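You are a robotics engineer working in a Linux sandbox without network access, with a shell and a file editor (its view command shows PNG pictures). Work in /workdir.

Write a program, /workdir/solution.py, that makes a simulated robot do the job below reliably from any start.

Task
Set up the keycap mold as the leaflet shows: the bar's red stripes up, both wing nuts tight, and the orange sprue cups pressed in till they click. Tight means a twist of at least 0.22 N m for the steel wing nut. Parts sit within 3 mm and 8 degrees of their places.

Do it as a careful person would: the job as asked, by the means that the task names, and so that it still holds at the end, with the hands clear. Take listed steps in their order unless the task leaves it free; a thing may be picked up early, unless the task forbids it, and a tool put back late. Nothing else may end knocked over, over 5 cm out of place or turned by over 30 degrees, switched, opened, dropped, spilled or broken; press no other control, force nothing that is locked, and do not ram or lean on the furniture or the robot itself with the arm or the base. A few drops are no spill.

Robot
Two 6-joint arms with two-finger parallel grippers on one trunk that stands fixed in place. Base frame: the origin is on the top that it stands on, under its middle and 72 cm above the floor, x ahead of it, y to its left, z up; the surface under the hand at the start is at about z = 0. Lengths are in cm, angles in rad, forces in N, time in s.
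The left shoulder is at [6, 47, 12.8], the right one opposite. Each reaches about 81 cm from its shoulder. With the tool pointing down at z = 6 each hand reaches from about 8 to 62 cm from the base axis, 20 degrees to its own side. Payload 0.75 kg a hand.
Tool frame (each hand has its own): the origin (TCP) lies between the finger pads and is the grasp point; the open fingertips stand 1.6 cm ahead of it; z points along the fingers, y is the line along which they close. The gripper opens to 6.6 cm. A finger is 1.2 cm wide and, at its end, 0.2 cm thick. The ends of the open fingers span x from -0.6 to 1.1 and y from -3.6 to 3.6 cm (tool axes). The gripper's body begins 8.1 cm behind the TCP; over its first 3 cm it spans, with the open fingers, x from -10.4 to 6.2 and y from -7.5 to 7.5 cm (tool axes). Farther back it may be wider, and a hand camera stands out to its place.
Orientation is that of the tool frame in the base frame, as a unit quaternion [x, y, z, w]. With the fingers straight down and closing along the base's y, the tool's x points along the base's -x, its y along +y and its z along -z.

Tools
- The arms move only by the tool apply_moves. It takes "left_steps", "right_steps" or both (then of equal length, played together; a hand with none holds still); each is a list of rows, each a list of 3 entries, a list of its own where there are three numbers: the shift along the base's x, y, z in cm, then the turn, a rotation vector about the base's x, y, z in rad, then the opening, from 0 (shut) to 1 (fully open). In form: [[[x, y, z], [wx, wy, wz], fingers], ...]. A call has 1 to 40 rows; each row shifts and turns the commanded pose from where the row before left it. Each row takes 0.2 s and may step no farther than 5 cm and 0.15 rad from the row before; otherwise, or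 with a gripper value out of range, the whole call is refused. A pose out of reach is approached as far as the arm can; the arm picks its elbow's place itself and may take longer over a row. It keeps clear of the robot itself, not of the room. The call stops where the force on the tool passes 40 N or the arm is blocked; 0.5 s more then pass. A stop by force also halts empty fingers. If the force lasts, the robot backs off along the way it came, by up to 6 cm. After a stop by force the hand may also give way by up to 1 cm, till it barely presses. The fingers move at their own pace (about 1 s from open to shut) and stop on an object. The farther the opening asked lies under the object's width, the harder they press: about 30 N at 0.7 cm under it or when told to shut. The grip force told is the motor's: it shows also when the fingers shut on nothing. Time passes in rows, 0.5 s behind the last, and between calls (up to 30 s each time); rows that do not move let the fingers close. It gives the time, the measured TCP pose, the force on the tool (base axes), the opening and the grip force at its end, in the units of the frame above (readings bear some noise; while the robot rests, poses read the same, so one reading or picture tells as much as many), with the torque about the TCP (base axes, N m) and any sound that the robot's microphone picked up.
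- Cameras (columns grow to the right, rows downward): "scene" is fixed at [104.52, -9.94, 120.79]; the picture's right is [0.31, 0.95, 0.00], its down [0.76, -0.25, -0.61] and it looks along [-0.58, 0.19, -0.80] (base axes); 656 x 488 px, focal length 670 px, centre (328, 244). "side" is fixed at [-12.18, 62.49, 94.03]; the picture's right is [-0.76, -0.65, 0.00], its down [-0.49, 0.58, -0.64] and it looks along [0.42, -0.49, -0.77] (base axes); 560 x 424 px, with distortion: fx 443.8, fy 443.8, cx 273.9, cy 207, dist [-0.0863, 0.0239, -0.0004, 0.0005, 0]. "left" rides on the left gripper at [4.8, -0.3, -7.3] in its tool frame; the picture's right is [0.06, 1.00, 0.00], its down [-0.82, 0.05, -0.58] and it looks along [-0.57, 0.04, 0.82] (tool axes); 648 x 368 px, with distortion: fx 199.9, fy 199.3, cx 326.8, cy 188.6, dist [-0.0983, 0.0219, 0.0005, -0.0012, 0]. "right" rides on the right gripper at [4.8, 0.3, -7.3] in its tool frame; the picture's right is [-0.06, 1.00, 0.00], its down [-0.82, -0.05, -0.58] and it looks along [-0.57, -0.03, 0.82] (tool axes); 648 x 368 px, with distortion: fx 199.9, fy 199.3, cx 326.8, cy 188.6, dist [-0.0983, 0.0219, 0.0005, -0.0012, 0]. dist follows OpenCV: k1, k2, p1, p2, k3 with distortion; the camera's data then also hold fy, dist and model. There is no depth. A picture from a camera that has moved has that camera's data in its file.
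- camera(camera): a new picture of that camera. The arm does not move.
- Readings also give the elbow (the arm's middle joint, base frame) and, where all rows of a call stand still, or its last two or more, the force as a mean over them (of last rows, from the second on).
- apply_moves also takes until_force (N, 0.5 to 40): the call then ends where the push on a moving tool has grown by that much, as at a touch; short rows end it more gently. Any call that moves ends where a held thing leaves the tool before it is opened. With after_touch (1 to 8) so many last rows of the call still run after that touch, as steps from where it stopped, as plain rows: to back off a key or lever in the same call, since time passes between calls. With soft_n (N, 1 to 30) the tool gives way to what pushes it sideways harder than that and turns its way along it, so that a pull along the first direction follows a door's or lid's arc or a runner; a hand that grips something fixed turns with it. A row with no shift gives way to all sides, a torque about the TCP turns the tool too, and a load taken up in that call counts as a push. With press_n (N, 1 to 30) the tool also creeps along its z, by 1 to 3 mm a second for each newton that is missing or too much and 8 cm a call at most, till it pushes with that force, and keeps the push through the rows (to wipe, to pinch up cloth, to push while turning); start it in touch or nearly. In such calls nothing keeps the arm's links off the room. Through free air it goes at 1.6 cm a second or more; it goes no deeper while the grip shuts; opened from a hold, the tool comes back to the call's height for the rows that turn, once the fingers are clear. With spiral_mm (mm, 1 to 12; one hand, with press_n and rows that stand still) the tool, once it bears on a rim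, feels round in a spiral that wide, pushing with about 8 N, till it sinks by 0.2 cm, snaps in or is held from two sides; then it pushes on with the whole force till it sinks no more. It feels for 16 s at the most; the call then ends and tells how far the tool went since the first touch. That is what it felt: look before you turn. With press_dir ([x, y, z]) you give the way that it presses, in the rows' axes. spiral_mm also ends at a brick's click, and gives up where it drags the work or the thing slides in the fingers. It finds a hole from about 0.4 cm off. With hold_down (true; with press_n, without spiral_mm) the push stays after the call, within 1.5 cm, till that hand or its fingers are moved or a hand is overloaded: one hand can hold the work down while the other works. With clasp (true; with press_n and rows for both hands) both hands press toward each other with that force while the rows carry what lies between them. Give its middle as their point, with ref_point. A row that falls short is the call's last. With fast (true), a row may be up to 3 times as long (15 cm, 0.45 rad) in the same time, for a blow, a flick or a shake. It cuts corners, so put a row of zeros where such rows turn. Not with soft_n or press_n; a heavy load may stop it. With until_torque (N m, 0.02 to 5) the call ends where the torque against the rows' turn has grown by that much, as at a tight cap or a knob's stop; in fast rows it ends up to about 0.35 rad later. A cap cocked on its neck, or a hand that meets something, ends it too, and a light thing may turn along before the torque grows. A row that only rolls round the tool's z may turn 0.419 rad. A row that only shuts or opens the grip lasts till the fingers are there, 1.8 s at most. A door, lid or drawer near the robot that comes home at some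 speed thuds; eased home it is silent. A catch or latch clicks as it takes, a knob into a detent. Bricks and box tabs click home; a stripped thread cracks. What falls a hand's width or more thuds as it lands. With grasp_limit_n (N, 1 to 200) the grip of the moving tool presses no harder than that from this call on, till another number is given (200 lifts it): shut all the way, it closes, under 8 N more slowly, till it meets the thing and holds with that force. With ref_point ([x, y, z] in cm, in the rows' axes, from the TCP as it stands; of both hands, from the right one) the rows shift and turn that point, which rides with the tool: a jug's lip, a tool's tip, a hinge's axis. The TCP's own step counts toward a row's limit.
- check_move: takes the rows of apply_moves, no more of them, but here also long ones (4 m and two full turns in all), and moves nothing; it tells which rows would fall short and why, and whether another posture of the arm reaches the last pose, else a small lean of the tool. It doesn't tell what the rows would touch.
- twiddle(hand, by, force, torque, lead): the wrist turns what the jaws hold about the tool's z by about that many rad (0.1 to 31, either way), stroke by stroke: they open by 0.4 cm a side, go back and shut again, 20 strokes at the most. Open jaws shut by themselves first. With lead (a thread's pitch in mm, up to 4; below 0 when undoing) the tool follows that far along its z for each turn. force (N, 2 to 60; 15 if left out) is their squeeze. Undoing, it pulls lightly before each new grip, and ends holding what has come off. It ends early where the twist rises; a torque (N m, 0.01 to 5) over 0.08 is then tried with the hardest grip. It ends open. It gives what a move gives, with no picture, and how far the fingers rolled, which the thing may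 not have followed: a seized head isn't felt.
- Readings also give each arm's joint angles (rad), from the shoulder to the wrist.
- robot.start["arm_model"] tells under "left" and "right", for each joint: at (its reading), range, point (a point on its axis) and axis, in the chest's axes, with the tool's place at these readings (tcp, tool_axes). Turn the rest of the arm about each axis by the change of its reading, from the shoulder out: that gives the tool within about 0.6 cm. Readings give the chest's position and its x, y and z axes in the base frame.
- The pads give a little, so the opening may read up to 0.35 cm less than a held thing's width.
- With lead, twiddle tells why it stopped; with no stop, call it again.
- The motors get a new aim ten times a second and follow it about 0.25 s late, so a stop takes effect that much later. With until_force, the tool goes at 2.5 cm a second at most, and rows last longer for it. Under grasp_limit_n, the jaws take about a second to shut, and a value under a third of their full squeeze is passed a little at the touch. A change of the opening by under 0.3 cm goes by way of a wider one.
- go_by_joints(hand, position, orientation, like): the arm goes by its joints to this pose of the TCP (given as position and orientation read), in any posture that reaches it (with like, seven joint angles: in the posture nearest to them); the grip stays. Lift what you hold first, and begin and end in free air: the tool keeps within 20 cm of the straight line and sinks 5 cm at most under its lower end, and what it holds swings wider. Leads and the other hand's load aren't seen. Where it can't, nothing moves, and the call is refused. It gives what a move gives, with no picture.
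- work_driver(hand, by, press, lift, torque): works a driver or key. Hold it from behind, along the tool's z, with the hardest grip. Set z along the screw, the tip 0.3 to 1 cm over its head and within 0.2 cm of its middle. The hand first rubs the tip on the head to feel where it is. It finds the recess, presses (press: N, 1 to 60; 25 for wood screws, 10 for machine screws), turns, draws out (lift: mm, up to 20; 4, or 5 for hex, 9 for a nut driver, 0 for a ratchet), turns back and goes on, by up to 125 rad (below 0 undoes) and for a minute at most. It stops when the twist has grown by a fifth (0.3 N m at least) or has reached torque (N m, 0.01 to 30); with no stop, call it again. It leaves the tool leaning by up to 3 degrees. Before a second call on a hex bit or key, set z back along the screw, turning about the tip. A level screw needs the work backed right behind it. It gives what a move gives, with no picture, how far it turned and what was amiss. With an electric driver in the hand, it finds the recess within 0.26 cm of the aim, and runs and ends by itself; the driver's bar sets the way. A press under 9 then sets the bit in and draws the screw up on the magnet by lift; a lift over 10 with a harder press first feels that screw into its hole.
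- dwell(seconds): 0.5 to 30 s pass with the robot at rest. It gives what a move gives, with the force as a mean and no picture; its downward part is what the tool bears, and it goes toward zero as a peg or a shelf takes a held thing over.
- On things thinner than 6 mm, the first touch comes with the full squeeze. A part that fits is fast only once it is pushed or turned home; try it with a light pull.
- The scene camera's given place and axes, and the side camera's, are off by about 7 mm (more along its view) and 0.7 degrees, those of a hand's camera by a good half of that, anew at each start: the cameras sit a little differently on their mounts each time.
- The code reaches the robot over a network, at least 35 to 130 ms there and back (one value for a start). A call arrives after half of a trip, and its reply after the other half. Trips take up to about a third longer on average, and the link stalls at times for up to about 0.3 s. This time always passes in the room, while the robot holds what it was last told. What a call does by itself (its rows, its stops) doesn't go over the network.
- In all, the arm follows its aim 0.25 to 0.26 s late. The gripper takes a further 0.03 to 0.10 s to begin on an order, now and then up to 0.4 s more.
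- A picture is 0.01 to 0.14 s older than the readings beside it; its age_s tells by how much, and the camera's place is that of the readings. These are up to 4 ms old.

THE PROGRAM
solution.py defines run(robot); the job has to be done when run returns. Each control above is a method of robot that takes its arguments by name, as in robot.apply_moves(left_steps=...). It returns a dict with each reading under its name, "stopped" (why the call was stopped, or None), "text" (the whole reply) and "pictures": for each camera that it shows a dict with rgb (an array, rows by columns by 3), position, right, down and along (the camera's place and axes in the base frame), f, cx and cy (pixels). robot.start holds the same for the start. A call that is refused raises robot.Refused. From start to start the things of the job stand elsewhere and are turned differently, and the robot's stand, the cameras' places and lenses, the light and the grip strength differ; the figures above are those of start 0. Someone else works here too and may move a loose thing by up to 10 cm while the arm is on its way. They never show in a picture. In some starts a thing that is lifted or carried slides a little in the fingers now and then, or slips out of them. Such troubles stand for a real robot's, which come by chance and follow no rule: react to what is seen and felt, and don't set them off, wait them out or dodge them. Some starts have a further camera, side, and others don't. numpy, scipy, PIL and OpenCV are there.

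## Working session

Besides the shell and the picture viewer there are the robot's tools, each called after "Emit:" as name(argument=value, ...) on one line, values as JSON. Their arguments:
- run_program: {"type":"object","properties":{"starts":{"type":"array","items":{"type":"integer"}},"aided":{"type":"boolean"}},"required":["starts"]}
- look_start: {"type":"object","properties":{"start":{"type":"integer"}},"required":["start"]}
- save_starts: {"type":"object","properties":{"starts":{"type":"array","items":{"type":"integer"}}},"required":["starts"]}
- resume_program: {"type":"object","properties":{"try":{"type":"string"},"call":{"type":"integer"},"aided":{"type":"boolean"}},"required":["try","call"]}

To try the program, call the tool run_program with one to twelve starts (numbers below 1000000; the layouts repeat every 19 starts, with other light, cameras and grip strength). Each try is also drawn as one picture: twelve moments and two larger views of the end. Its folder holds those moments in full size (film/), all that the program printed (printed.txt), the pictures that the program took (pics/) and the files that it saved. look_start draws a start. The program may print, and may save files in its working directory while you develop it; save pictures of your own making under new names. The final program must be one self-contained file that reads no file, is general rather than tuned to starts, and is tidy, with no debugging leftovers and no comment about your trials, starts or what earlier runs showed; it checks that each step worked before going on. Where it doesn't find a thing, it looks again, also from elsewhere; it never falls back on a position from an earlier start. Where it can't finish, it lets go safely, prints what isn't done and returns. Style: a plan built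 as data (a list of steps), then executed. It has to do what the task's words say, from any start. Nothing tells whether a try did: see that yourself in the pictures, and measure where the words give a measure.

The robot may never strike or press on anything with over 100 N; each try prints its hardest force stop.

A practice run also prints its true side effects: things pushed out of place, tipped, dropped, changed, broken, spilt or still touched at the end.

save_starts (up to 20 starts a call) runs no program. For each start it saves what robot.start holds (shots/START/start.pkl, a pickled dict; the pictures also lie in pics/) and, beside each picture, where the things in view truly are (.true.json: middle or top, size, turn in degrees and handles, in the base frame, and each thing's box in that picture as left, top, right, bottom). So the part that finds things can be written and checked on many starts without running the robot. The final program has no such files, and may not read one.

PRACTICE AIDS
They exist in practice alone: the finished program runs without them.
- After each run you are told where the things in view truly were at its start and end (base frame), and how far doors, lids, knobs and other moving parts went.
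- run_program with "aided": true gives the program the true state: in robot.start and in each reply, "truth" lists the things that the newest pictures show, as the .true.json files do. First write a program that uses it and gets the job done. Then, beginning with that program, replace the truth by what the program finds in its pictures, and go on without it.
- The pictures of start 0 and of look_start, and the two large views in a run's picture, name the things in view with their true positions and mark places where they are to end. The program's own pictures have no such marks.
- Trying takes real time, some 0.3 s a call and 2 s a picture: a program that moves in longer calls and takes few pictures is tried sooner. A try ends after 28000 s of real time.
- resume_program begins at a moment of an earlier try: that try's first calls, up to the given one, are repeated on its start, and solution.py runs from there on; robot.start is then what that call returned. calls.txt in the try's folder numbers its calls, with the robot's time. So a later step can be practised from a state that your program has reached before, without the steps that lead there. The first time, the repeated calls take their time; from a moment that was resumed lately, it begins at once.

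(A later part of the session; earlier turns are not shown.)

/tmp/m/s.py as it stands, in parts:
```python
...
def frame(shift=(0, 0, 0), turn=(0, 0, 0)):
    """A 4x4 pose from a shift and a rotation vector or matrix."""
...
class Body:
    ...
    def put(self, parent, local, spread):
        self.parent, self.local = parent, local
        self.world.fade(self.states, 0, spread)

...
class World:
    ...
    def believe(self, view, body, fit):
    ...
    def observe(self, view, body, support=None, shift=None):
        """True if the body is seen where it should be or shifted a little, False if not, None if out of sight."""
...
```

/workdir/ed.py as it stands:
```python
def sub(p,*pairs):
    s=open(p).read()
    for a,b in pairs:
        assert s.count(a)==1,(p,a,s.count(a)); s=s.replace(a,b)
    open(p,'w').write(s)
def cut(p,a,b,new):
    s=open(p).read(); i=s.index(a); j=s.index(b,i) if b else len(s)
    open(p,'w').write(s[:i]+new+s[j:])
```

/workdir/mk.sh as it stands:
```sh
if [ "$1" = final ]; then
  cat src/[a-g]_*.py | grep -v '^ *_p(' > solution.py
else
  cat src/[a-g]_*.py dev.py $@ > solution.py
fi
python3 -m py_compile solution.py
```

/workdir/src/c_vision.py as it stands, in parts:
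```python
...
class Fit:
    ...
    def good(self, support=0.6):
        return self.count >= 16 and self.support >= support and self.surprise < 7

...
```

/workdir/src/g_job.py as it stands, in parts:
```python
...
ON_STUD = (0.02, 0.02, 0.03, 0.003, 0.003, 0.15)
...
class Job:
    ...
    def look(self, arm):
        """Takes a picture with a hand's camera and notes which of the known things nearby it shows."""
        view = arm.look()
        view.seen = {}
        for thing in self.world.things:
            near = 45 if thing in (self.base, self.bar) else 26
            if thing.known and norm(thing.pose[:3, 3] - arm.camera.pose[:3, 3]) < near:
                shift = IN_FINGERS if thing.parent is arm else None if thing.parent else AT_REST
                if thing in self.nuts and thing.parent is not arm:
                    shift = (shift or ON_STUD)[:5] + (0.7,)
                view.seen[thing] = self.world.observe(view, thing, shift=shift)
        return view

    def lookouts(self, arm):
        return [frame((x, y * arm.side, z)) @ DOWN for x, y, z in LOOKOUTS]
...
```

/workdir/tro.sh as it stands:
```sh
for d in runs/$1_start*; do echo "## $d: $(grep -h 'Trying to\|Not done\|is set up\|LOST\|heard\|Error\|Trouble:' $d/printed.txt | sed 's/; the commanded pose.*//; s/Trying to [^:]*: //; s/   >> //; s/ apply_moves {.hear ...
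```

```bash
cd /workdir; python3 - <<'E'
from ed import *
sub('src/g_job.py',("""                if thing in self.nuts and thing.parent is not arm:
                    shift = (shift or ON_STUD)[:5] + (0.7,)
                view.seen[thing] = self.world.observe(view, thing, shift=shift)
""","""                view.seen[thing] = self.world.observe(view, thing, shift=shift)
                if view.seen[thing] is False and thing in self.nuts and thing.parent is self.base:
                    view.seen[thing] = find_wings(view, thing)
"""))
sub('src/c_vision.py',("return self.count >= 16 and self.support >= support and self.surprise < 7","return bool(self.count >= 16 and self.support >= support and self.surprise < 7)"))
s=open('src/e_find.py').read().rstrip('\n')
s+='''


def find_wings(view, nut):
    """Looks for a nut on its stud at any turn."""
    local, fits = nut.local, []
    for turn in (0, np.pi / 4, -np.pi / 4, np.pi / 2):
        nut.put(nut.parent, local @ frame(turn=(0, 0, turn)), (0.03, 0.03, 0.1, 0.004, 0.004, 0.25))
        fit = nut.world.fit(view, nut)
        if fit.good():
            fits.append((fit, nut.local))
    nut.local = local
    if fits:
        fit, nut.local = max(fits, key=lambda entry: entry[0].support)
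        nut.world.believe(view, nut, fit)
    return bool(fits)


'''
open('src/e_find.py','w').write(s)
E
sh mk.sh; grep -l LOST runs/*/printed.txt; grep -h LOST runs/*/printed.txt; for r in 005 006 007 008 009 010 011 012 013 014 015; do python3 mv.py $r; done 2>&1 | tail -20; cat mv.py; cat src/[a-g]_*.py | grep -v '^ *_p(' | awk 'length>120{print NR": "length}'
```

```text
005_start0 14 teal mold block (26.2, 29) [31.7, 29.7, 2.0] -83.0 0
005_start5 68 small mold core (29.7, -25.5) [22.9, -27.6, 1.7] -97.0 0
008_start5 62 small mold core (29.7, -25.5) [22.9, -24.8, 1.7] -93.0 0
008_start6 76 small mold core (29.7, -25.5) [26.8, -30.3, 1.7] -96.0 0
008_start6 211 steel wing nut (38.2, 24.5) [25.7, 20.0, 1.6] -164.0 124
009_start5 38 yellow mold block (30.2, 22.5) [34.7, 15.3, 2.0] -79.0 0
013_start14 66 small mold core (29.7, -25.5) [21.6, -27.4, 1.7] -91.0 0
013_start15 139 steel wing nut (38.2, 24.5) [31.1, 31.9, 1.9] -85.0 0
014_start12 398 sprue cup (38.2, -22.5) [29.6, -22.7, 2.0] -155.0 180
014_start21 82 large mold core (21.7, -18.5) [16.9, -22.5, 1.7] -104.0 0
014_start22 47 pink mold block (22.2, 20.5) [22.6, 25.8, 2.0] -79.0 0
014_start25 88 large mold core (21.7, -18.5) [17.6, -23.6, 1.7] -94.0 0
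014_start26 154 steel wing nut (38.2, 24.5) [32.0, 31.8, 1.9] -85.0 0
014_start9 60 small mold core (29.7, -25.5) [22.4, -23.7, 1.7] -95.0 0
import pickle,sys,glob,numpy as np
for d in sorted(sum((glob.glob('runs/%s_*'%a) for a in sys.argv[1:]),[])):
    try: L=pickle.load(open(d+'/dev.pkl','rb'))[0]
    except: continue
    O={'pink mold block':[(22.2,20.5)],'teal mold block':[(26.2,29)],'yellow mold block':[(30.2,22.5)],'small mold core':[(29.7,-25.5)],'large mold core':[(21.7,-18.5)],'medium mold core':[(29.2,-17.5)],'mold clamp bar':[(18.7,1.5)],'steel wing nut':[(38.2,24.5),(38.2,31.5)],'sprue cup':[(38.2,-22.5),(38.2,-27.8),(38.2,-33.1)]}
    for i,(n,k,r) in enumerate(L):
        for t in r.get('truth') or []:
            c=np.array(t.get('centre',[0,0,9]))
            if t['name'] in O and c[2]<3 and n=='camera' and min(np.hypot(*(c[:2]-o)) for o in O[t['name']])>1:
                O[t['name']].append(c[:2])
                if 'nut' in t['name'] and abs(c[1]-1.5)<5: continue
                print(d[5:],i+1,t['name'],O[t['name']][0],t['centre'],t['yaw'],t['tilt'])
322: 121
1065: 128
1089: 127
1106: 124
1122: 123
1408: 121
```

```bash
cd /workdir; cat src/[a-g]_*.py > old/s030.py; sh mk.sh; tail -3 solution.py
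```

```text
    except Exception: print(_tb.format_exc())
    _pk.dump((_LOG, _FOL), open('dev.pkl', 'wb'))
    print(' ' * globals().get('_PAD', 3000) + 'real %.0f' % (_tm.time() - t))
```

Emit:
run_program(starts=[42,43,44,45,46,47,48,49,50,51,52,53], aided=false)

```text
start 42: the program ran to its end; ended at 830 s after 678 calls; force stops 0; side effects: none; picture: runs/030_start42/film.png
truly, at the start (base frame, cm): pink mold block middle [22.2, 20.5, 2.0], turned -86.0 degrees; small mold core middle [29.7, -25.5, 1.7], turned -93.0 degrees; teal mold block middle [26.2, 29.0, 2.0], turned -89.0 degrees; large mold core middle [21.7, -18.5, 1.7], turned -89.0 degrees; yellow mold block middle [30.2, 22.5, 2.0], turned -87.0 degrees; medium mold core middle [29.2, -17.5, 1.7], turned -91.0 degrees; mold clamp bar middle [18.7, 1.5, 2.3], turned -90.0 degrees; steel wing nut middle [38.2, 24.5, 1.9], turned -90.0 degrees; steel wing nut middle [38.2, 31.5, 1.9], turned -90.0 degrees; sprue cup middle [38.2, -22.5, 2.0], turned -90.0 degrees; sprue cup middle [38.2, -27.8, 2.0], turned -90.0 degrees; sprue cup middle [38.2, -33.1, 2.0], turned -90.0 degrees; mold clamp base middle [27.2, 1.5, 4.3], turned -90.0 degrees; keycap mold board middle [30.7, 1.5, 1.0], turned -90.0 degrees; yellow tray middle [27.2, -50.5, 1.5], turned -90.0 degrees; keycap mold leaflet middle [58.7, 41.5, 13.3], turned -90.0 degrees
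truly, at the end (base frame, cm): pink mold block middle [27.2, 7.5, 3.2], turned -90.0 degrees; small mold core middle [27.2, 7.4, 4.5], turned -90.0 degrees; teal mold block middle [27.2, 1.6, 3.2], turned -90.0 degrees; large mold core middle [27.2, 1.6, 4.5], turned -90.0 degrees; yellow mold block middle [27.2, -4.5, 3.2], turned -90.0 degrees; medium mold core middle [27.1, -4.5, 4.5], turned -90.0 degrees; mold clamp bar middle [27.1, 1.4, 5.7], turned -90.0 degrees; steel wing nut middle [27.1, -9.7, 7.0], turned -170.0 degrees; steel wing nut middle [27.3, 12.7, 7.0], turned 115.0 degrees; sprue cup middle [27.2, 7.4, 6.5], turned -19.0 degrees; sprue cup middle [27.1, 1.4, 6.5], turned -71.0 degrees; sprue cup middle [27.1, -4.6, 6.5], turned -95.0 degrees; yellow tray middle [27.2, -50.5, 1.5], turned -90.0 degrees; keycap mold leaflet middle [58.7, 41.5, 13.3], turned -90.0 degrees; mold clamp base middle [27.2, 1.5, 4.3], turned -90.0 degrees; keycap mold board middle [30.7, 1.5, 1.0], turned -90.0 degrees
                                                                                                                                                                                                                                                                                                                                                                                                                                                                                                                                                                                                                                                                                                                                                                                                                                                                                                                                                                                                                                                                                                                                                                                                                                                                                                                                                                                                                   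                                                                                                                                                                                                                                                                                                                                                                                                                                                                                                                                                                                                                                                                                                                                                                                                                                                                                                                                                                                                                                                                                                                                                                       real 1718

start 43: the program ran to its end; ended at 782 s after 671 calls; force stops 0; side effects: none; picture: runs/030_start43/film.png
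truly, at the start (base frame, cm): pink mold block middle [22.2, 20.5, 2.0], turned -86.0 degrees; small mold core middle [29.7, -25.5, 1.7], turned -93.0 degrees; teal mold block middle [26.2, 29.0, 2.0], turned -89.0 degrees; large mold core middle [21.7, -18.5, 1.7], turned -89.0 degrees; yellow mold block middle [30.2, 22.5, 2.0], turned -87.0 degrees; medium mold core middle [29.2, -17.5, 1.7], turned -91.0 degrees; mold clamp bar middle [18.7, 1.5, 2.3], turned -90.0 degrees; steel wing nut middle [38.2, 24.5, 1.9], turned -90.0 degrees; steel wing nut middle [38.2, 31.5, 1.9], turned -90.0 degrees; sprue cup middle [38.2, -22.5, 2.0], turned -90.0 degrees; sprue cup middle [38.2, -27.8, 2.0], turned -90.0 degrees; sprue cup middle [38.2, -33.1, 2.0], turned -90.0 degrees; mold clamp base middle [27.2, 1.5, 4.3], turned -90.0 degrees; keycap mold board middle [30.7, 1.5, 1.0], turned -90.0 degrees; yellow tray middle [27.2, -50.5, 1.5], turned -90.0 degrees; keycap mold leaflet middle [58.4, 43.6, 13.3], turned -89.0 degrees
truly, at the end (base frame, cm): pink mold block middle [27.3, 7.5, 3.2], turned -90.0 degrees; small mold core middle [27.3, 7.5, 4.5], turned -90.0 degrees; teal mold block middle [27.2, 1.4, 3.2], turned -90.0 degrees; large mold core middle [27.2, 1.5, 4.5], turned -90.0 degrees; yellow mold block middle [27.2, -4.6, 3.2], turned -90.0 degrees; medium mold core middle [27.2, -4.6, 4.5], turned -90.0 degrees; mold clamp bar middle [27.2, 1.4, 5.7], turned -90.0 degrees; steel wing nut middle [27.1, -9.7, 7.0], turned -180.0 degrees; steel wing nut middle [27.3, 12.7, 7.0], turned 118.0 degrees; sprue cup middle [27.2, -4.6, 6.5], turned -101.0 degrees; sprue cup middle [27.3, 7.4, 6.5], turned -34.0 degrees; sprue cup middle [27.2, 1.4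, 6.5], turned -96.0 degrees; yellow tray middle [27.2, -50.5, 1.5], turned -90.0 degrees; keycap mold leaflet middle [58.4, 43.6, 13.3], turned -89.0 degrees; mold clamp base middle [27.2, 1.5, 4.3], turned -90.0 degrees; keycap mold board middle [30.7, 1.5, 1.0], turned -90.0 degrees
                                                                                                                                                                                                                                                                                                                                                                                                                                                                                                                                                                                                                                                                                                                                                                                                                                                                                                                                                                                                                                                                                                                                                                                                                                                                                                                                                                                                                                                                                                                                                                                                                                                                                                                                                                                                                                                                                                                                                                                                                                                                                                                                                                                                 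                                                                                                                                                                                                                                                                                                                                                                                         real 1555

start 44: the program ran to its end; ended at 1 s after 10 calls; force stops 0; side effects: none; picture: runs/030_start44/film.png
truly, at the start (base frame, cm): pink mold block middle [22.2, 20.5, 2.0], turned -86.0 degrees; small mold core middle [29.7, -25.5, 1.7], turned -93.0 degrees; teal mold block middle [26.2, 29.0, 2.0], turned -89.0 degrees; large mold core middle [21.7, -18.5, 1.7], turned -89.0 degrees; yellow mold block middle [30.2, 22.5, 2.0], turned -87.0 degrees; medium mold core middle [29.2, -17.5, 1.7], turned -91.0 degrees; mold clamp bar middle [18.7, 1.5, 2.3], turned -90.0 degrees; steel wing nut middle [38.2, 24.5, 1.9], turned -90.0 degrees; steel wing nut middle [38.2, 31.5, 1.9], turned -90.0 degrees; sprue cup middle [38.2, -22.5, 2.0], turned -90.0 degrees; sprue cup middle [38.2, -27.8, 2.0], turned -90.0 degrees; sprue cup middle [38.2, -33.1, 2.0], turned -90.0 degrees; mold clamp base middle [27.2, 1.5, 4.3], turned -90.0 degrees; keycap mold board middle [30.7, 1.5, 1.0], turned -90.0 degrees; yellow tray middle [27.2, -50.5, 1.5], turned -90.0 degrees
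truly, at the end (base frame, cm): pink mold block middle [22.2, 20.5, 2.0], turned -86.0 degrees; small mold core middle [29.7, -25.5, 1.7], turned -93.0 degrees; teal mold block middle [26.2, 29.0, 2.0], turned -89.0 degrees; large mold core middle [21.7, -18.5, 1.7], turned -89.0 degrees; yellow mold block middle [30.2, 22.5, 2.0], turned -87.0 degrees; medium mold core middle [29.2, -17.5, 1.7], turned -91.0 degrees; mold clamp bar middle [18.7, 1.5, 2.3], turned -90.0 degrees; steel wing nut middle [38.2, 24.5, 1.9], turned -90.0 degrees; steel wing nut middle [38.2, 31.5, 1.9], turned -90.0 degrees; sprue cup middle [38.2, -22.5, 2.0], turned -90.0 degrees; sprue cup middle [38.2, -27.8, 2.0], turned -90.0 degrees; sprue cup middle [38.2, -33.1, 2.0], turned -90.0 degrees; mold clamp base middle [27.2, 1.5, 4.3], turned -90.0 degrees; keycap mold board middle [30.7, 1.5, 1.0], turned -90.0 degrees; yellow tray middle [27.2, -50.5, 1.5], turned -90.0 degrees
                                                                                                                                                                                                                                                                                                                                                                                                                                                                                                                                                                                                                                                                                                                                                                                                                                                                                                                                                                                                                                                                                                                                                                                                                                                                                                                                                                                                                                                                             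                                                                                                                                                                                                                                                                                                                                                                                                                                                                                                                                                                                                                                                                                                                                                                                                                                                                                                                                                                                                                                                                                                                real 0

start 45: the program ran to its end; ended at 810 s after 707 calls; force stops 0; side effects: none; picture: runs/030_start45/film.png
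truly, at the start (base frame, cm): pink mold block middle [22.2, 20.5, 2.0], turned -86.0 degrees; small mold core middle [29.7, -25.5, 1.7], turned -93.0 degrees; teal mold block middle [26.2, 29.0, 2.0], turned -89.0 degrees; large mold core middle [21.7, -18.5, 1.7], turned -89.0 degrees; yellow mold block middle [30.2, 22.5, 2.0], turned -87.0 degrees; medium mold core middle [29.2, -17.5, 1.7], turned -91.0 degrees; mold clamp bar middle [18.7, 1.5, 2.3], turned -90.0 degrees; steel wing nut middle [38.2, 24.5, 1.9], turned -90.0 degrees; steel wing nut middle [38.2, 31.5, 1.9], turned -90.0 degrees; sprue cup middle [38.2, -22.5, 2.0], turned -90.0 degrees; sprue cup middle [38.2, -27.8, 2.0], turned -90.0 degrees; sprue cup middle [38.2, -33.1, 2.0], turned -90.0 degrees; mold clamp base middle [27.2, 1.5, 4.3], turned -90.0 degrees; keycap mold board middle [30.7, 1.5, 1.0], turned -90.0 degrees; yellow tray middle [27.2, -50.5, 1.5], turned -90.0 degrees
truly, at the end (base frame, cm): pink mold block middle [27.2, 7.5, 3.2], turned -90.0 degrees; small mold core middle [27.2, 7.5, 4.5], turned -90.0 degrees; teal mold block middle [27.2, 1.5, 3.2], turned -90.0 degrees; large mold core middle [27.2, 1.5, 4.5], turned -90.0 degrees; yellow mold block middle [27.2, -4.5, 3.2], turned -91.0 degrees; medium mold core middle [27.2, -4.4, 4.5], turned -91.0 degrees; mold clamp bar middle [27.3, 1.5, 5.7], turned -90.0 degrees; steel wing nut middle [27.2, -9.7, 7.0], turned -177.0 degrees; steel wing nut middle [27.3, 12.7, 7.0], turned 120.0 degrees; sprue cup middle [27.2, -4.5, 6.5], turned -106.0 degrees; sprue cup middle [27.3, 7.5, 6.5], turned -38.0 degrees; sprue cup middle [27.3, 1.5, 6.5], turned -67.0 degrees; yellow tray middle [27.2, -50.5, 1.5],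 turned -90.0 degrees; mold clamp base middle [27.2, 1.5, 4.3], turned -90.0 degrees; keycap mold leaflet middle [58.8, 45.6, 13.3], turned -90.0 degrees; keycap mold board middle [30.7, 1.5, 1.0], turned -90.0 degrees
                                                                                                                                                                                                                                                                                                                                                                                                                                                                                                                                                                                                                                                                                                                                                                                                                                                                                                                                                                                                                                                                                                                                                                                                                                                                                                                                                                                                                                                                                                                                                                                                                                                                                                                                                                                                                                                                                                                                                                                                                                                                                                                                                                                                                                                                     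                                                                                                                                                                                                                                                                                                                     real 1636

start 46: the program ran to its end; ended at 847 s after 699 calls; force stops 0; side effects: none; picture: runs/030_start46/film.png
truly, at the start (base frame, cm): pink mold block middle [22.2, 20.5, 2.0], turned -86.0 degrees; small mold core middle [29.7, -25.5, 1.7], turned -93.0 degrees; teal mold block middle [26.2, 29.0, 2.0], turned -89.0 degrees; large mold core middle [21.7, -18.5, 1.7], turned -89.0 degrees; yellow mold block middle [30.2, 22.5, 2.0], turned -87.0 degrees; medium mold core middle [29.2, -17.5, 1.7], turned -91.0 degrees; mold clamp bar middle [18.7, 1.5, 2.3], turned -90.0 degrees; steel wing nut middle [38.2, 24.5, 1.9], turned -90.0 degrees; steel wing nut middle [38.2, 31.5, 1.9], turned -90.0 degrees; sprue cup middle [38.2, -22.5, 2.0], turned -90.0 degrees; sprue cup middle [38.2, -27.8, 2.0], turned -90.0 degrees; sprue cup middle [38.2, -33.1, 2.0], turned -90.0 degrees; mold clamp base middle [27.2, 1.5, 4.3], turned -90.0 degrees; keycap mold board middle [30.7, 1.5, 1.0], turned -90.0 degrees; yellow tray middle [27.2, -50.5, 1.5], turned -90.0 degrees
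truly, at the end (base frame, cm): pink mold block middle [27.2, 7.5, 3.2], turned -90.0 degrees; small mold core middle [27.2, 7.4, 4.5], turned -90.0 degrees; teal mold block middle [27.2, 1.5, 3.2], turned -90.0 degrees; large mold core middle [27.2, 1.5, 4.5], turned -90.0 degrees; yellow mold block middle [27.2, -4.5, 3.2], turned -90.0 degrees; medium mold core middle [27.2, -4.5, 4.5], turned -90.0 degrees; mold clamp bar middle [27.1, 1.4, 5.7], turned -90.0 degrees; steel wing nut middle [27.2, -9.7, 7.0], turned -155.0 degrees; steel wing nut middle [27.3, 12.7, 7.0], turned 110.0 degrees; sprue cup middle [27.1, -4.6, 6.5], turned -111.0 degrees; sprue cup middle [27.2, 7.4, 6.5], turned -28.0 degrees; sprue cup middle [27.1, 1.4, 6.5], turned -86.0 degrees; yellow tray middle [27.2, -50.5, 1.5], turned -90.0 degrees; keycap mold leaflet middle [58.6, 45.9, 13.3], turned -89.0 degrees; mold clamp base middle [27.2, 1.5, 4.3], turned -90.0 degrees; keycap mold board middle [30.7, 1.5, 1.0], turned -90.0 degrees
                                                                                                                                                                                                                                                                                                                                                                                                                                                                                                                                                                                                                                                                                                                                                                                                                                                                                                                                                                                                                                                                                                                                                                                                                                                                                                                                                                                                                  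                                                                                                                                                                                                                                                                                                                                                                                                                                                                                                                                                                                                                                                                                                                                                                                                                                                                                                                                                                                                                                                                                                                                                                        real 1733

start 47: the program ran to its end; ended at 777 s after 662 calls; force stops 0; side effects: none; picture: runs/030_start47/film.png
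truly, at the start (base frame, cm): pink mold block middle [22.2, 20.5, 2.0], turned -86.0 degrees; small mold core middle [29.7, -25.5, 1.7], turned -93.0 degrees; teal mold block middle [26.2, 29.0, 2.0], turned -89.0 degrees; large mold core middle [21.7, -18.5, 1.7], turned -89.0 degrees; yellow mold block middle [30.2, 22.5, 2.0], turned -87.0 degrees; medium mold core middle [29.2, -17.5, 1.7], turned -91.0 degrees; mold clamp bar middle [18.7, 1.5, 2.3], turned -90.0 degrees; steel wing nut middle [38.2, 24.5, 1.9], turned -90.0 degrees; steel wing nut middle [38.2, 31.5, 1.9], turned -90.0 degrees; sprue cup middle [38.2, -22.5, 2.0], turned -90.0 degrees; sprue cup middle [38.2, -27.8, 2.0], turned -90.0 degrees; sprue cup middle [38.2, -33.1, 2.0], turned -90.0 degrees; mold clamp base middle [27.2, 1.5, 4.3], turned -90.0 degrees; keycap mold board middle [30.7, 1.5, 1.0], turned -90.0 degrees; yellow tray middle [27.2, -50.5, 1.5], turned -90.0 degrees; keycap mold leaflet middle [58.2, 43.5, 13.3], turned -90.0 degrees
truly, at the end (base frame, cm): pink mold block middle [27.2, 7.5, 3.2], turned -90.0 degrees; small mold core middle [27.2, 7.5, 4.5], turned -90.0 degrees; teal mold block middle [27.2, 1.6, 3.2], turned -90.0 degrees; large mold core middle [27.2, 1.5, 4.5], turned -90.0 degrees; yellow mold block middle [27.2, -4.5, 3.2], turned -90.0 degrees; medium mold core middle [27.2, -4.6, 4.5], turned -90.0 degrees; mold clamp bar middle [27.2, 1.5, 5.7], turned -90.0 degrees; steel wing nut middle [27.3, 12.7, 7.0], turned 122.0 degrees; steel wing nut middle [27.2, -9.7, 7.0], turned -168.0 degrees; sprue cup middle [27.2, 1.5, 6.5], turned -105.0 degrees; sprue cup middle [27.2, -4.5, 6.5], turned -110.0 degrees; sprue cup middle [27.2, 7.5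, 6.5], turned -35.0 degrees; yellow tray middle [27.2, -50.5, 1.5], turned -90.0 degrees; keycap mold leaflet middle [58.2, 43.5, 13.3], turned -90.0 degrees; mold clamp base middle [27.2, 1.5, 4.3], turned -90.0 degrees; keycap mold board middle [30.7, 1.5, 1.0], turned -90.0 degrees
                                                                                                                                                                                                                                                                                                                                                                                                                                                                                                                                                                                                                                                                                                                                                                                                                                                                                                                                                                                                                                                                                                                                                                                                                                                                                                                                                                                                                                                                                                                                                                                                                                                                                                                                                                                                                                                                                                                                                                                                                                                                                                                                                                                                 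                                                                                                                                                                                                                                                                                                                                                                                         real 1569

start 48: the program ran to its end; ended at 780 s after 664 calls; force stops 0; side effects: none; picture: runs/030_start48/film.png
truly, at the start (base frame, cm): pink mold block middle [22.2, 20.5, 2.0], turned -86.0 degrees; small mold core middle [29.7, -25.5, 1.7], turned -93.0 degrees; teal mold block middle [26.2, 29.0, 2.0], turned -89.0 degrees; large mold core middle [21.7, -18.5, 1.7], turned -89.0 degrees; yellow mold block middle [30.2, 22.5, 2.0], turned -87.0 degrees; medium mold core middle [29.2, -17.5, 1.7], turned -91.0 degrees; mold clamp bar middle [18.7, 1.5, 2.3], turned -90.0 degrees; steel wing nut middle [38.2, 24.5, 1.9], turned -90.0 degrees; steel wing nut middle [38.2, 31.5, 1.9], turned -90.0 degrees; sprue cup middle [38.2, -22.5, 2.0], turned -90.0 degrees; sprue cup middle [38.2, -27.8, 2.0], turned -90.0 degrees; sprue cup middle [38.2, -33.1, 2.0], turned -90.0 degrees; mold clamp base middle [27.2, 1.5, 4.3], turned -90.0 degrees; keycap mold board middle [30.7, 1.5, 1.0], turned -90.0 degrees; yellow tray middle [27.2, -50.5, 1.5], turned -90.0 degrees; keycap mold leaflet middle [58.2, 43.5, 13.3], turned -90.0 degrees
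truly, at the end (base frame, cm): pink mold block middle [27.3, 7.5, 3.2], turned -90.0 degrees; small mold core middle [27.2, 7.4, 4.5], turned -90.0 degrees; teal mold block middle [27.2, 1.5, 3.2], turned -90.0 degrees; large mold core middle [27.1, 1.5, 4.5], turned -90.0 degrees; yellow mold block middle [27.2, -4.5, 3.2], turned -90.0 degrees; medium mold core middle [27.1, -4.6, 4.5], turned -90.0 degrees; mold clamp bar middle [27.2, 1.4, 5.7], turned -90.0 degrees; steel wing nut middle [27.1, -9.7, 7.0], turned -171.0 degrees; steel wing nut middle [27.3, 12.7, 7.0], turned 117.0 degrees; sprue cup middle [27.2, -4.6, 6.5], turned -103.0 degrees; sprue cup middle [27.2, 1.4, 6.5], turned -79.0 degrees; sprue cup middle [27.2, 7.4, 6.5], turned -8.0 degrees; yellow tray middle [27.2, -50.5, 1.5], turned -90.0 degrees; keycap mold leaflet middle [58.2, 43.5, 13.3], turned -90.0 degrees; mold clamp base middle [27.2, 1.5, 4.3], turned -90.0 degrees; keycap mold board middle [30.7, 1.5, 1.0], turned -90.0 degrees
                                                                                                                                                                                                                                                                                                                                                                                                                                                                                                                                                                                                                                                                                                                                                                                                                                                                                                                                                                                                                                                                                                                                                                                                                                                                                                                                                                                                                   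                                                                                                                                                                                                                                                                                                                                                                                                                                                                                                                                                                                                                                                                                                                                                                                                                                                                                                                                                                                                                                                                                                                                                                       real 1557

start 49: the program ran to its end; ended at 764 s after 696 calls; force stops 0; side effects: none; picture: runs/030_start49/film.png
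truly, at the start (base frame, cm): pink mold block middle [22.2, 20.5, 2.0], turned -86.0 degrees; small mold core middle [29.7, -25.5, 1.7], turned -93.0 degrees; teal mold block middle [26.2, 29.0, 2.0], turned -89.0 degrees; large mold core middle [21.7, -18.5, 1.7], turned -89.0 degrees; yellow mold block middle [30.2, 22.5, 2.0], turned -87.0 degrees; medium mold core middle [29.2, -17.5, 1.7], turned -91.0 degrees; mold clamp bar middle [18.7, 1.5, 2.3], turned -90.0 degrees; steel wing nut middle [38.2, 24.5, 1.9], turned -90.0 degrees; steel wing nut middle [38.2, 31.5, 1.9], turned -90.0 degrees; sprue cup middle [38.2, -22.5, 2.0], turned -90.0 degrees; sprue cup middle [38.2, -27.8, 2.0], turned -90.0 degrees; sprue cup middle [38.2, -33.1, 2.0], turned -90.0 degrees; mold clamp base middle [27.2, 1.5, 4.3], turned -90.0 degrees; keycap mold board middle [30.7, 1.5, 1.0], turned -90.0 degrees; yellow tray middle [27.2, -50.5, 1.5], turned -90.0 degrees; keycap mold leaflet middle [58.2, 43.5, 13.3], turned -90.0 degrees
truly, at the end (base frame, cm): pink mold block middle [27.3, 7.5, 3.2], turned -90.0 degrees; small mold core middle [27.2, 7.5, 4.5], turned -90.0 degrees; teal mold block middle [27.1, 1.5, 3.2], turned -90.0 degrees; large mold core middle [27.1, 1.5, 4.5], turned -90.0 degrees; yellow mold block middle [27.2, -4.5, 3.2], turned -90.0 degrees; medium mold core middle [27.1, -4.5, 4.5], turned -90.0 degrees; mold clamp bar middle [27.2, 1.4, 5.7], turned -90.0 degrees; steel wing nut middle [27.2, 12.7, 7.0], turned 114.0 degrees; steel wing nut middle [27.1, -9.7, 7.0], turned -179.0 degrees; sprue cup middle [27.2, 7.4, 6.5], turned -21.0 degrees; sprue cup middle [27.2, 1.4, 6.5], turned -118.0 degrees; sprue cup middle [27.2, -4.6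, 6.5], turned -114.0 degrees; yellow tray middle [27.2, -50.5, 1.5], turned -90.0 degrees; keycap mold leaflet middle [58.2, 43.5, 13.3], turned -90.0 degrees; mold clamp base middle [27.2, 1.5, 4.3], turned -90.0 degrees; keycap mold board middle [30.7, 1.5, 1.0], turned -90.0 degrees
                                                                                                                                                                                                                                                                                                                                                                                                                                                                                                                                                                                                                                                                                                                                                                                                                                                                                                                                                                                                                                                                                                                                                                                                                                                                                                                                                                                                                                                                                                                                                                                                                                                                                                                                                                                                                                                                                                                                                                                                                                                                                                                                                                                                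                                                                                                                                                                                                                                                                                                                                                                                          real 1592

start 50: the program ran to its end; ended at 790 s after 671 calls; force stops 0; side effects: none; picture: runs/030_start50/film.png
truly, at the start (base frame, cm): pink mold block middle [22.2, 20.5, 2.0], turned -86.0 degrees; small mold core middle [29.7, -25.5, 1.7], turned -93.0 degrees; teal mold block middle [26.2, 29.0, 2.0], turned -89.0 degrees; large mold core middle [21.7, -18.5, 1.7], turned -89.0 degrees; yellow mold block middle [30.2, 22.5, 2.0], turned -87.0 degrees; medium mold core middle [29.2, -17.5, 1.7], turned -91.0 degrees; mold clamp bar middle [18.7, 1.5, 2.3], turned -90.0 degrees; steel wing nut middle [38.2, 24.5, 1.9], turned -90.0 degrees; steel wing nut middle [38.2, 31.5, 1.9], turned -90.0 degrees; sprue cup middle [38.2, -22.5, 2.0], turned -90.0 degrees; sprue cup middle [38.2, -27.8, 2.0], turned -90.0 degrees; sprue cup middle [38.2, -33.1, 2.0], turned -90.0 degrees; mold clamp base middle [27.2, 1.5, 4.3], turned -90.0 degrees; keycap mold board middle [30.7, 1.5, 1.0], turned -90.0 degrees; yellow tray middle [27.2, -50.5, 1.5], turned -90.0 degrees
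truly, at the end (base frame, cm): pink mold block middle [27.2, 7.5, 3.2], turned -90.0 degrees; small mold core middle [27.1, 7.4, 4.5], turned -90.0 degrees; teal mold block middle [27.2, 1.5, 3.2], turned -90.0 degrees; large mold core middle [27.1, 1.4, 4.5], turned -90.0 degrees; yellow mold block middle [27.2, -4.5, 3.2], turned -90.0 degrees; medium mold core middle [27.2, -4.5, 4.5], turned -90.0 degrees; mold clamp bar middle [27.1, 1.5, 5.7], turned -90.0 degrees; steel wing nut middle [27.1, -9.7, 7.0], turned -179.0 degrees; steel wing nut middle [27.3, 12.7, 7.0], turned 118.0 degrees; sprue cup middle [27.2, 7.5, 6.5], turned -18.0 degrees; sprue cup middle [27.1, 1.5, 6.5], turned -113.0 degrees; sprue cup middle [27.1, -4.5, 6.5], turned -98.0 degrees; yellow tray middle [27.2, -50.5, 1.5], turned -90.0 degrees; keycap mold leaflet middle [58.2, 43.5, 13.3], turned -90.0 degrees; mold clamp base middle [27.2, 1.5, 4.3], turned -90.0 degrees; keycap mold board middle [30.7, 1.5, 1.0], turned -90.0 degrees
                                                                                                                                                                                                                                                                                                                                                                                                                                                                                                                                                                                                                                                                                                                                                                                                                                                                                                                                                                                                                                                                                                                                                                                                                                                                                                                                                                                                                  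                                                                                                                                                                                                                                                                                                                                                                                                                                                                                                                                                                                                                                                                                                                                                                                                                                                                                                                                                                                                                                                                                                                                                                        real 1595

start 51: the program ran to its end; ended at 828 s after 693 calls; force stops 0; side effects: none; picture: runs/030_start51/film.png
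truly, at the start (base frame, cm): pink mold block middle [22.2, 20.5, 2.0], turned -86.0 degrees; small mold core middle [29.7, -25.5, 1.7], turned -93.0 degrees; teal mold block middle [26.2, 29.0, 2.0], turned -89.0 degrees; large mold core middle [21.7, -18.5, 1.7], turned -89.0 degrees; yellow mold block middle [30.2, 22.5, 2.0], turned -87.0 degrees; medium mold core middle [29.2, -17.5, 1.7], turned -91.0 degrees; mold clamp bar middle [18.7, 1.5, 2.3], turned -90.0 degrees; steel wing nut middle [38.2, 24.5, 1.9], turned -90.0 degrees; steel wing nut middle [38.2, 31.5, 1.9], turned -90.0 degrees; sprue cup middle [38.2, -22.5, 2.0], turned -90.0 degrees; sprue cup middle [38.2, -27.8, 2.0], turned -90.0 degrees; sprue cup middle [38.2, -33.1, 2.0], turned -90.0 degrees; mold clamp base middle [27.2, 1.5, 4.3], turned -90.0 degrees; keycap mold board middle [30.7, 1.5, 1.0], turned -90.0 degrees; yellow tray middle [27.2, -50.5, 1.5], turned -90.0 degrees; keycap mold leaflet middle [58.2, 43.5, 13.3], turned -90.0 degrees
truly, at the end (base frame, cm): pink mold block middle [27.2, 7.5, 3.2], turned -90.0 degrees; small mold core middle [27.2, 7.5, 4.5], turned -90.0 degrees; teal mold block middle [27.2, 1.5, 3.2], turned -90.0 degrees; large mold core middle [27.2, 1.5, 4.5], turned -90.0 degrees; yellow mold block middle [27.2, -4.5, 3.2], turned -90.0 degrees; medium mold core middle [27.2, -4.5, 4.5], turned -90.0 degrees; mold clamp bar middle [27.2, 1.4, 5.7], turned -90.0 degrees; steel wing nut middle [27.1, -9.7, 7.0], turned -154.0 degrees; steel wing nut middle [27.2, 12.7, 7.0], turned 118.0 degrees; sprue cup middle [27.1, -4.6, 6.5], turned -106.0 degrees; sprue cup middle [27.2, 1.4, 6.5], turned -100.0 degrees; sprue cup middle [27.2, 7.4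, 6.5], turned -6.0 degrees; yellow tray middle [27.2, -50.5, 1.5], turned -90.0 degrees; keycap mold leaflet middle [58.2, 43.5, 13.3], turned -90.0 degrees; mold clamp base middle [27.2, 1.5, 4.3], turned -90.0 degrees; keycap mold board middle [30.7, 1.5, 1.0], turned -90.0 degrees
                                                                                                                                                                                                                                                                                                                                                                                                                                                                                                                                                                                                                                                                                                                                                                                                                                                                                                                                                                                                                                                                                                                                                                                                                                                                                                                                                                                                                                                                                                                                                                                                                                                                                                                                                                                                                                                                                                                                                                                                                                                                                                                                                                                                  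                                                                                                                                                                                                                                                                                                                                                                                        real 1635

start 52: the program ran to its end; ended at 779 s after 651 calls; force stops 0; side effects: none; picture: runs/030_start52/film.png
truly, at the start (base frame, cm): pink mold block middle [22.2, 20.5, 2.0], turned -86.0 degrees; small mold core middle [29.7, -25.5, 1.7], turned -93.0 degrees; teal mold block middle [26.2, 29.0, 2.0], turned -89.0 degrees; large mold core middle [21.7, -18.5, 1.7], turned -89.0 degrees; yellow mold block middle [30.2, 22.5, 2.0], turned -87.0 degrees; medium mold core middle [29.2, -17.5, 1.7], turned -91.0 degrees; mold clamp bar middle [18.7, 1.5, 2.3], turned -90.0 degrees; steel wing nut middle [38.2, 24.5, 1.9], turned -90.0 degrees; steel wing nut middle [38.2, 31.5, 1.9], turned -90.0 degrees; sprue cup middle [38.2, -22.5, 2.0], turned -90.0 degrees; sprue cup middle [38.2, -27.8, 2.0], turned -90.0 degrees; sprue cup middle [38.2, -33.1, 2.0], turned -90.0 degrees; mold clamp base middle [27.2, 1.5, 4.3], turned -90.0 degrees; keycap mold board middle [30.7, 1.5, 1.0], turned -90.0 degrees; yellow tray middle [27.2, -50.5, 1.5], turned -90.0 degrees; keycap mold leaflet middle [58.2, 43.5, 13.3], turned -90.0 degrees
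truly, at the end (base frame, cm): pink mold block middle [27.2, 7.5, 3.2], turned -90.0 degrees; small mold core middle [27.2, 7.4, 4.5], turned -90.0 degrees; teal mold block middle [27.2, 1.5, 3.2], turned -90.0 degrees; large mold core middle [27.1, 1.5, 4.5], turned -90.0 degrees; yellow mold block middle [27.2, -4.5, 3.2], turned -90.0 degrees; medium mold core middle [27.2, -4.5, 4.5], turned -90.0 degrees; mold clamp bar middle [27.2, 1.4, 5.7], turned -90.0 degrees; steel wing nut middle [27.2, -9.7, 7.0], turned -66.0 degrees; steel wing nut middle [27.2, 12.7, 7.0], turned 122.0 degrees; sprue cup middle [27.2, 7.4, 6.5], turned -73.0 degrees; sprue cup middle [27.2, 1.4, 6.5], turned -108.0 degrees; sprue cup middle [27.2, -4.6, 6.5], turned -97.0 degrees; yellow tray middle [27.2, -50.5, 1.5], turned -90.0 degrees; keycap mold leaflet middle [58.2, 43.5, 13.3], turned -90.0 degrees; mold clamp base middle [27.2, 1.5, 4.3], turned -90.0 degrees; keycap mold board middle [30.7, 1.5, 1.0], turned -90.0 degrees
                                                                                                                                                                                                                                                                                                                                                                                                                                                                                                                                                                                                                                                                                                                                                                                                                                                                                                                                                                                                                                                                                                                                                                                                                                                                                                                                                                                                                   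                                                                                                                                                                                                                                                                                                                                                                                                                                                                                                                                                                                                                                                                                                                                                                                                                                                                                                                                                                                                                                                                                                                                                                       real 1543

start 53: the program ran to its end; ended at 767 s after 666 calls; force stops 0; side effects: none; picture: runs/030_start53/film.png
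truly, at the start (base frame, cm): pink mold block middle [22.2, 20.5, 2.0], turned -86.0 degrees; small mold core middle [29.7, -25.5, 1.7], turned -93.0 degrees; teal mold block middle [26.2, 29.0, 2.0], turned -89.0 degrees; large mold core middle [21.7, -18.5, 1.7], turned -89.0 degrees; yellow mold block middle [30.2, 22.5, 2.0], turned -87.0 degrees; medium mold core middle [29.2, -17.5, 1.7], turned -91.0 degrees; mold clamp bar middle [18.7, 1.5, 2.3], turned -90.0 degrees; steel wing nut middle [38.2, 24.5, 1.9], turned -90.0 degrees; steel wing nut middle [38.2, 31.5, 1.9], turned -90.0 degrees; sprue cup middle [38.2, -22.5, 2.0], turned -90.0 degrees; sprue cup middle [38.2, -27.8, 2.0], turned -90.0 degrees; sprue cup middle [38.2, -33.1, 2.0], turned -90.0 degrees; mold clamp base middle [27.2, 1.5, 4.3], turned -90.0 degrees; keycap mold board middle [30.7, 1.5, 1.0], turned -90.0 degrees; yellow tray middle [27.2, -50.5, 1.5], turned -90.0 degrees
truly, at the end (base frame, cm): pink mold block middle [27.3, 7.5, 3.2], turned -90.0 degrees; small mold core middle [27.3, 7.4, 4.5], turned -90.0 degrees; teal mold block middle [27.2, 1.5, 3.2], turned -90.0 degrees; large mold core middle [27.1, 1.5, 4.5], turned -90.0 degrees; yellow mold block middle [27.2, -4.5, 3.2], turned -90.0 degrees; medium mold core middle [27.2, -4.4, 4.5], turned -90.0 degrees; mold clamp bar middle [27.1, 1.5, 5.7], turned -90.0 degrees; steel wing nut middle [27.1, -9.7, 7.0], turned -166.0 degrees; steel wing nut middle [27.2, 12.7, 7.0], turned 119.0 degrees; sprue cup middle [27.1, 7.5, 6.5], turned -18.0 degrees; sprue cup middle [27.1, 1.5, 6.5], turned -85.0 degrees; sprue cup middle [27.1, -4.5, 6.5], turned -105.0 degrees; yellow tray middle [27.2, -50.5, 1.5],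 turned -90.0 degrees; keycap mold leaflet middle [58.2, 43.5, 13.3], turned -90.0 degrees; mold clamp base middle [27.2, 1.5, 4.3], turned -90.0 degrees; keycap mold board middle [30.7, 1.5, 1.0], turned -90.0 degrees
                                                                                                                                                                                                                                                                                                                                                                                                                                                                                                                                                                                                                                                                                                                                                                                                                                                                                                                                                                                                                                                                                                                                                                                                                                                                                                                                                                                                                                                                                                                                                                                                                                                                                                                                                                                                                                                                                                                                                                                                                                                                                                                                                                                                                                                                     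                                                                                                                                                                                                                                                                                                                     real 1573
```

```bash
cd /workdir; sh tro.sh 030 | cut -c1-600; cut -c1-400 runs/030_start44/printed.txt | head -30; cat runs/030_start44/calls.txt | cut -c1-300; python3 tw.py 030 | cut -c1-220; cat tw.py
```

```text
## runs/030_start42: 631 'snap'}|650 'snap'}|673 'snap'}|The mold is set up.|
## runs/030_start43: the core for the yellow block is not where it was|621 'snap'}|644 'snap'}|666 'snap'}|The mold is set up.|
## runs/030_start44: 5 the right arm refused a move: 1.0015151515151517 is not a number from 0 to 1|the left arm refused a move: 1.0015151515151517 is not a number from 0 to 1|4 the right arm refused a move: 1.0015151515151517 is not a number from 0 to 1|Not done: find the parts and set up the mold; bring the hands clear|
## runs/030_start45: the wing nut 1 is not where it was|661 'snap'}|683 'snap'}|702 'snap'}|The mold is set up.|
## runs/030_start46: 647 'snap'}|672 'snap'}|694 'snap'}|The mold is set up.|
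## runs/030_start47: 604 'snap'}|630 'snap'}|657 'snap'}|The mold is set up.|
## runs/030_start48: 617 'snap'}|638 'snap'}|659 'snap'}|The mold is set up.|
## runs/030_start49: 635 'snap'}|663 'snap'}|691 'snap'}|The mold is set up.|
## runs/030_start50: the teal block is not where it was|625 'snap'}|644 'snap'}|666 'snap'}|The mold is set up.|
## runs/030_start51: the core for the yellow block is not where it was|654 'snap'}|671 'snap'}|688 'snap'}|The mold is set up.|
## runs/030_start52: 602 'snap'}|621 'snap'}|646 'snap'}|The mold is set up.|
## runs/030_start53: 614 'snap'}|644 'snap'}|661 'snap'}|The mold is set up.|
== STEP find the parts and set up the mold call 0
Trying to find the parts and set up the mold: the right arm refused a move: 1.0015151515151517 is not a number from 0 to 1
Trying to find the parts and set up the mold: the right arm refused a move: 1.0015151515151517 is not a number from 0 to 1
Trying to find the parts and set up the mold: the right arm refused a move: 1.0015151515151517 is not a number from 0 to 1
Trying to find the parts and set up the mold: the right arm refused a move: 1.0015151515151517 is not a number from 0 to 1
Trying to find the parts and set up the mold: the right arm refused a move: 1.0015151515151517 is not a number from 0 to 1
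== STEP bring the hands clear call 0
Trying to bring the hands clear: the left arm refused a move: 1.0015151515151517 is not a number from 0 to 1
Trying to bring the hands clear: the right arm refused a move: 1.0015151515151517 is not a number from 0 to 1
Trying to bring the hands clear: the right arm refused a move: 1.0015151515151517 is not a number from 0 to 1
Trying to bring the hands clear: the right arm refused a move: 1.0015151515151517 is not a number from 0 to 1
Trying to bring the hands clear: the right arm refused a move: 1.0015151515151517 is not a number from 0 to 1
Not done: find the parts and set up the mold; bring the hands clear
                                                                                                                                                                                                                                                                                                                                                                                                                
## runs/030_start42  r1 ..........5.51 h5.12  r2 ..........5.48 5.54 h5.26 
  t2 n106 5.55> 6.21 6.25 6.27 6.30 >6.33 T69,55,56 F4 off0.20 z0.45 g1.94 h5.04 
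  t1 n95 5.50> 5.51 5.63 5.76 5.86 >5.99 T61,54,57 F4 off0.25 z0.54 g2.03 h5.11 
  t2 n11 6.30> 6.32 6.32 6.32 6.32 >6.33 T75,72,81 F2 off0.28 z0.53 g2.03 h5.15
## runs/030_start43  r1 ..........5.52 h5.16  r2 ..........5.49 5.54 h5.29 
  t2 n107 5.55> 6.19 6.22 6.25 6.29 >6.32 T64,63,60 F4 off0.23 z0.42 g1.94 h5.05 
  t1 n92 5.53> 5.54 5.68 5.79 5.89 >6.02 T64,60,53 F5 off0.39 z0.47 g1.99 h5.06 
  t2 n11 6.29> 6.31 6.31 6.31 6.32 >6.32 T79,68,73 F1 off0.19 z0.54 g2.02 h5.19
## runs/030_start44 
## runs/030_start45  r1 ..........5.52 h5.13  r2 ..........5.48 5.54 h5.3 
  t2 n104 5.53> 6.19 6.24 6.26 6.29 >6.32 T63,52,57 F4 off0.32 z0.45 g1.96 h5.02 
  t1 n95 5.50> 5.57 5.65 5.79 5.88 >6.01 T59,56,55 F3 off0.26 z0.48 g1.99 h5.14 
  t2 n11 6.29> 6.30 6.31 6.31 6.32 >6.32 T80,71,79 F2 off0.19 z0.55 g1.96 h5.13
## runs/030_start46  r1 ..........5.52 h5.15  r2 ..........5.47 5.54 h5.28 
  t2 n115 5.55> 6.20 6.23 6.26 6.28 >6.35 T75,63,54 F3 off0.28 z0.43 g1.96 h5.0 
  t1 n77 5.51> 5.53 5.63 5.76 5.86 >5.95 T56,54,54 F3 off0.25 z0.62 g2.02 h5.19 
  t2 n11 6.32> 6.33 6.33 6.34 6.34 >6.34 T74,66,76 F3 off0.19 z0.53 g2.00 h5.14
## runs/030_start47  r1 ..........5.51 h5.13  r2 ..........5.48 5.54 h5.26 
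  t2 n101 5.54> 6.20 6.24 6.27 6.29 >6.31 T59,53,52 F4 off0.25 z0.53 g1.99 h5.06 
  t1 n79 5.51> 5.55 5.67 5.80 5.90 >5.99 T55,56,51 F3 off0.24 z0.46 g1.99 h5.08 
  t2 n11 6.28> 6.30 6.30 6.30 6.31 >6.31 T75,71,88 F2 off0.17 z0.53 g2.02 h5.1
## runs/030_start48  r1 ..........5.53 h5.17  r2 ..........5.48 5.53 h5.31 
  t2 n109 5.53> 6.19 6.24 6.26 6.30 >6.33 T66,53,56 F3 off0.22 z0.43 g1.95 h4.98 
  t1 n90 5.52> 5.55 5.66 5.79 5.86 >5.99 T57,65,52 F3 off0.22 z0.57 g2.01 h5.08 
  t2 n11 6.30> 6.32 6.32 6.32 6.32 >6.32 T59,54,53 F1 off0.20 z0.65 g1.95 h5.12
## runs/030_start49  r1 ..........5.52 h5.16  r2 ..........5.48 5.54 h5.28 
  t2 n109 5.54> 6.19 6.23 6.26 6.30 >6.33 T67,56,55 F3 off0.25 z0.55 g1.96 h5.04 
  t1 n96 5.51> 5.53 5.56 5.75 5.85 >6.01 T63,53,61 F3 off0.22 z0.64 g2.02 h5.07 
  t2 n11 6.30> 6.33 6.33 6.33 6.33 >6.33 T56,54,66 F2 off0.19 z0.57 g2.02 h5.16
## runs/030_start50  r1 ..........5.52 h5.15  r2 ..........5.48 5.57 h5.28 
  t2 n104 5.56> 6.19 6.24 6.26 6.29 >6.33 T60,56,55 F3 off0.24 z0.58 g1.91 h5.04 
  t1 n87 5.53> 5.54 5.68 5.78 5.87 >6.02 T65,55,56 F4 off0.24 z0.54 g1.98 h5.07 
  t2 n11 6.30> 6.31 6.31 6.32 6.32 >6.32 T78,76,76 F2 off0.21 z0.44 g2.05 h5.19
## runs/030_start51  r1 ..........5.51 h5.13  r2 ..........5.47 5.53 h5.26 
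  t2 n103 5.54> 6.21 6.25 6.27 6.29 >6.32 T59,56,60 F3 off0.21 z0.32 g1.89 h5.06 
  t1 n78 5.50> 5.52 5.67 5.78 5.86 >5.95 T54,49,49 F5 off0.23 z0.59 g2.00 h5.14 
  t2 n13 6.29> 6.31 6.31 6.32 6.32 >6.32 T81,72,83 F2 off0.29 z0.59 g2.00 h5.18
## runs/030_start52  r1 ..........5.27 5.55 h5.13  r2 ..........5.48 5.53 h5.28 
  t2 n104 5.53> 6.20 6.23 6.25 6.28 >6.31 T60,59,56 F4 off0.25 z0.54 g1.76 h5.1 
  t1 n72 5.55> 5.58 5.65 5.78 5.86 >5.95 T52,52,53 F3 off0.23 z0.51 g1.99 h5.13 
  t2 n10 6.29> 6.30 6.31 6.31 6.31 >6.31 T66,65,64 F2 off0.16 z0.52 g1.98 h5.18
## runs/030_start53  r1 ..........5.52 h5.17  r2 ..........5.49 5.54 h5.27 
  t2 n103 5.54> 6.20 6.23 6.27 6.28 >6.31 T64,59,60 F3 off0.23 z0.41 g1.94 h5.08 
  t1 n82 5.53> 5.58 5.67 5.81 5.89 >5.98 T63,55,51 F4 off0.29 z0.62 g1.50 h5.09 
  t2 n11 6.29> 6.31 6.31 6.31 6.31 >6.32 T86,72,82 F3 off0.25 z0.59 g2.01 h5.15
import pickle,glob,sys,re,numpy as np
for run in sorted(sum([glob.glob('runs/%s_start*'%a) if '_' not in a else ['runs/'+a] for a in sys.argv[1:]],[])):
    out=[];seq=[]
    def flush():
        global seq
        if seq:
            marks=[];
            for th in (.15,.25,.35,.45):
                k=[s for i,s in enumerate(seq) if s[1]>th and all(q[1]>th-.03 for q in seq[i:i+3])]
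                marks.append('%.2f'%k[0][0] if k else '-')
            out.append('n%d %.2f> %s >%.2f T%s F%.0f off%.2f z%.2f g%.2f'%(len(seq),seq[0][0],' '.join(marks),seq[-1][0],','.join('%d'%(100*s[1]) for s in seq[-3:]),max(s[2] for s in seq),max(s[3] for s in seq),min(s[4] for s in seq),min(s[5] for s in seq)))
        seq=[]
    for l in open(run+'/printed.txt'):
        if 'STEP tighten' in l or 'STEP run' in l: flush(); out.append('\n  '+l.split()[2][0]+l.split('nut ')[1][0])
        if l.startswith('   stroke'): w=l.split(); out.append(w[1] if float(w[1])>5.2 else 'S' if 'True' in l else '.')
        if l.startswith('   fine'):
            v=[float(x) for x in re.findall(r'-?\d+\.?\d*',l)]
            seq.append((v[0],v[1],np.hypot(v[2],v[3]),np.hypot(v[5],v[6]),v[7],v[8]))
        if l.startswith('   height'): flush(); out.append('h'+l.split()[1])
    flush(); print('##',run,' '.join(out).replace('. ','.').replace('\n  r',' r'))cat: runs/030_start44/calls.txt: No such file or directory
```

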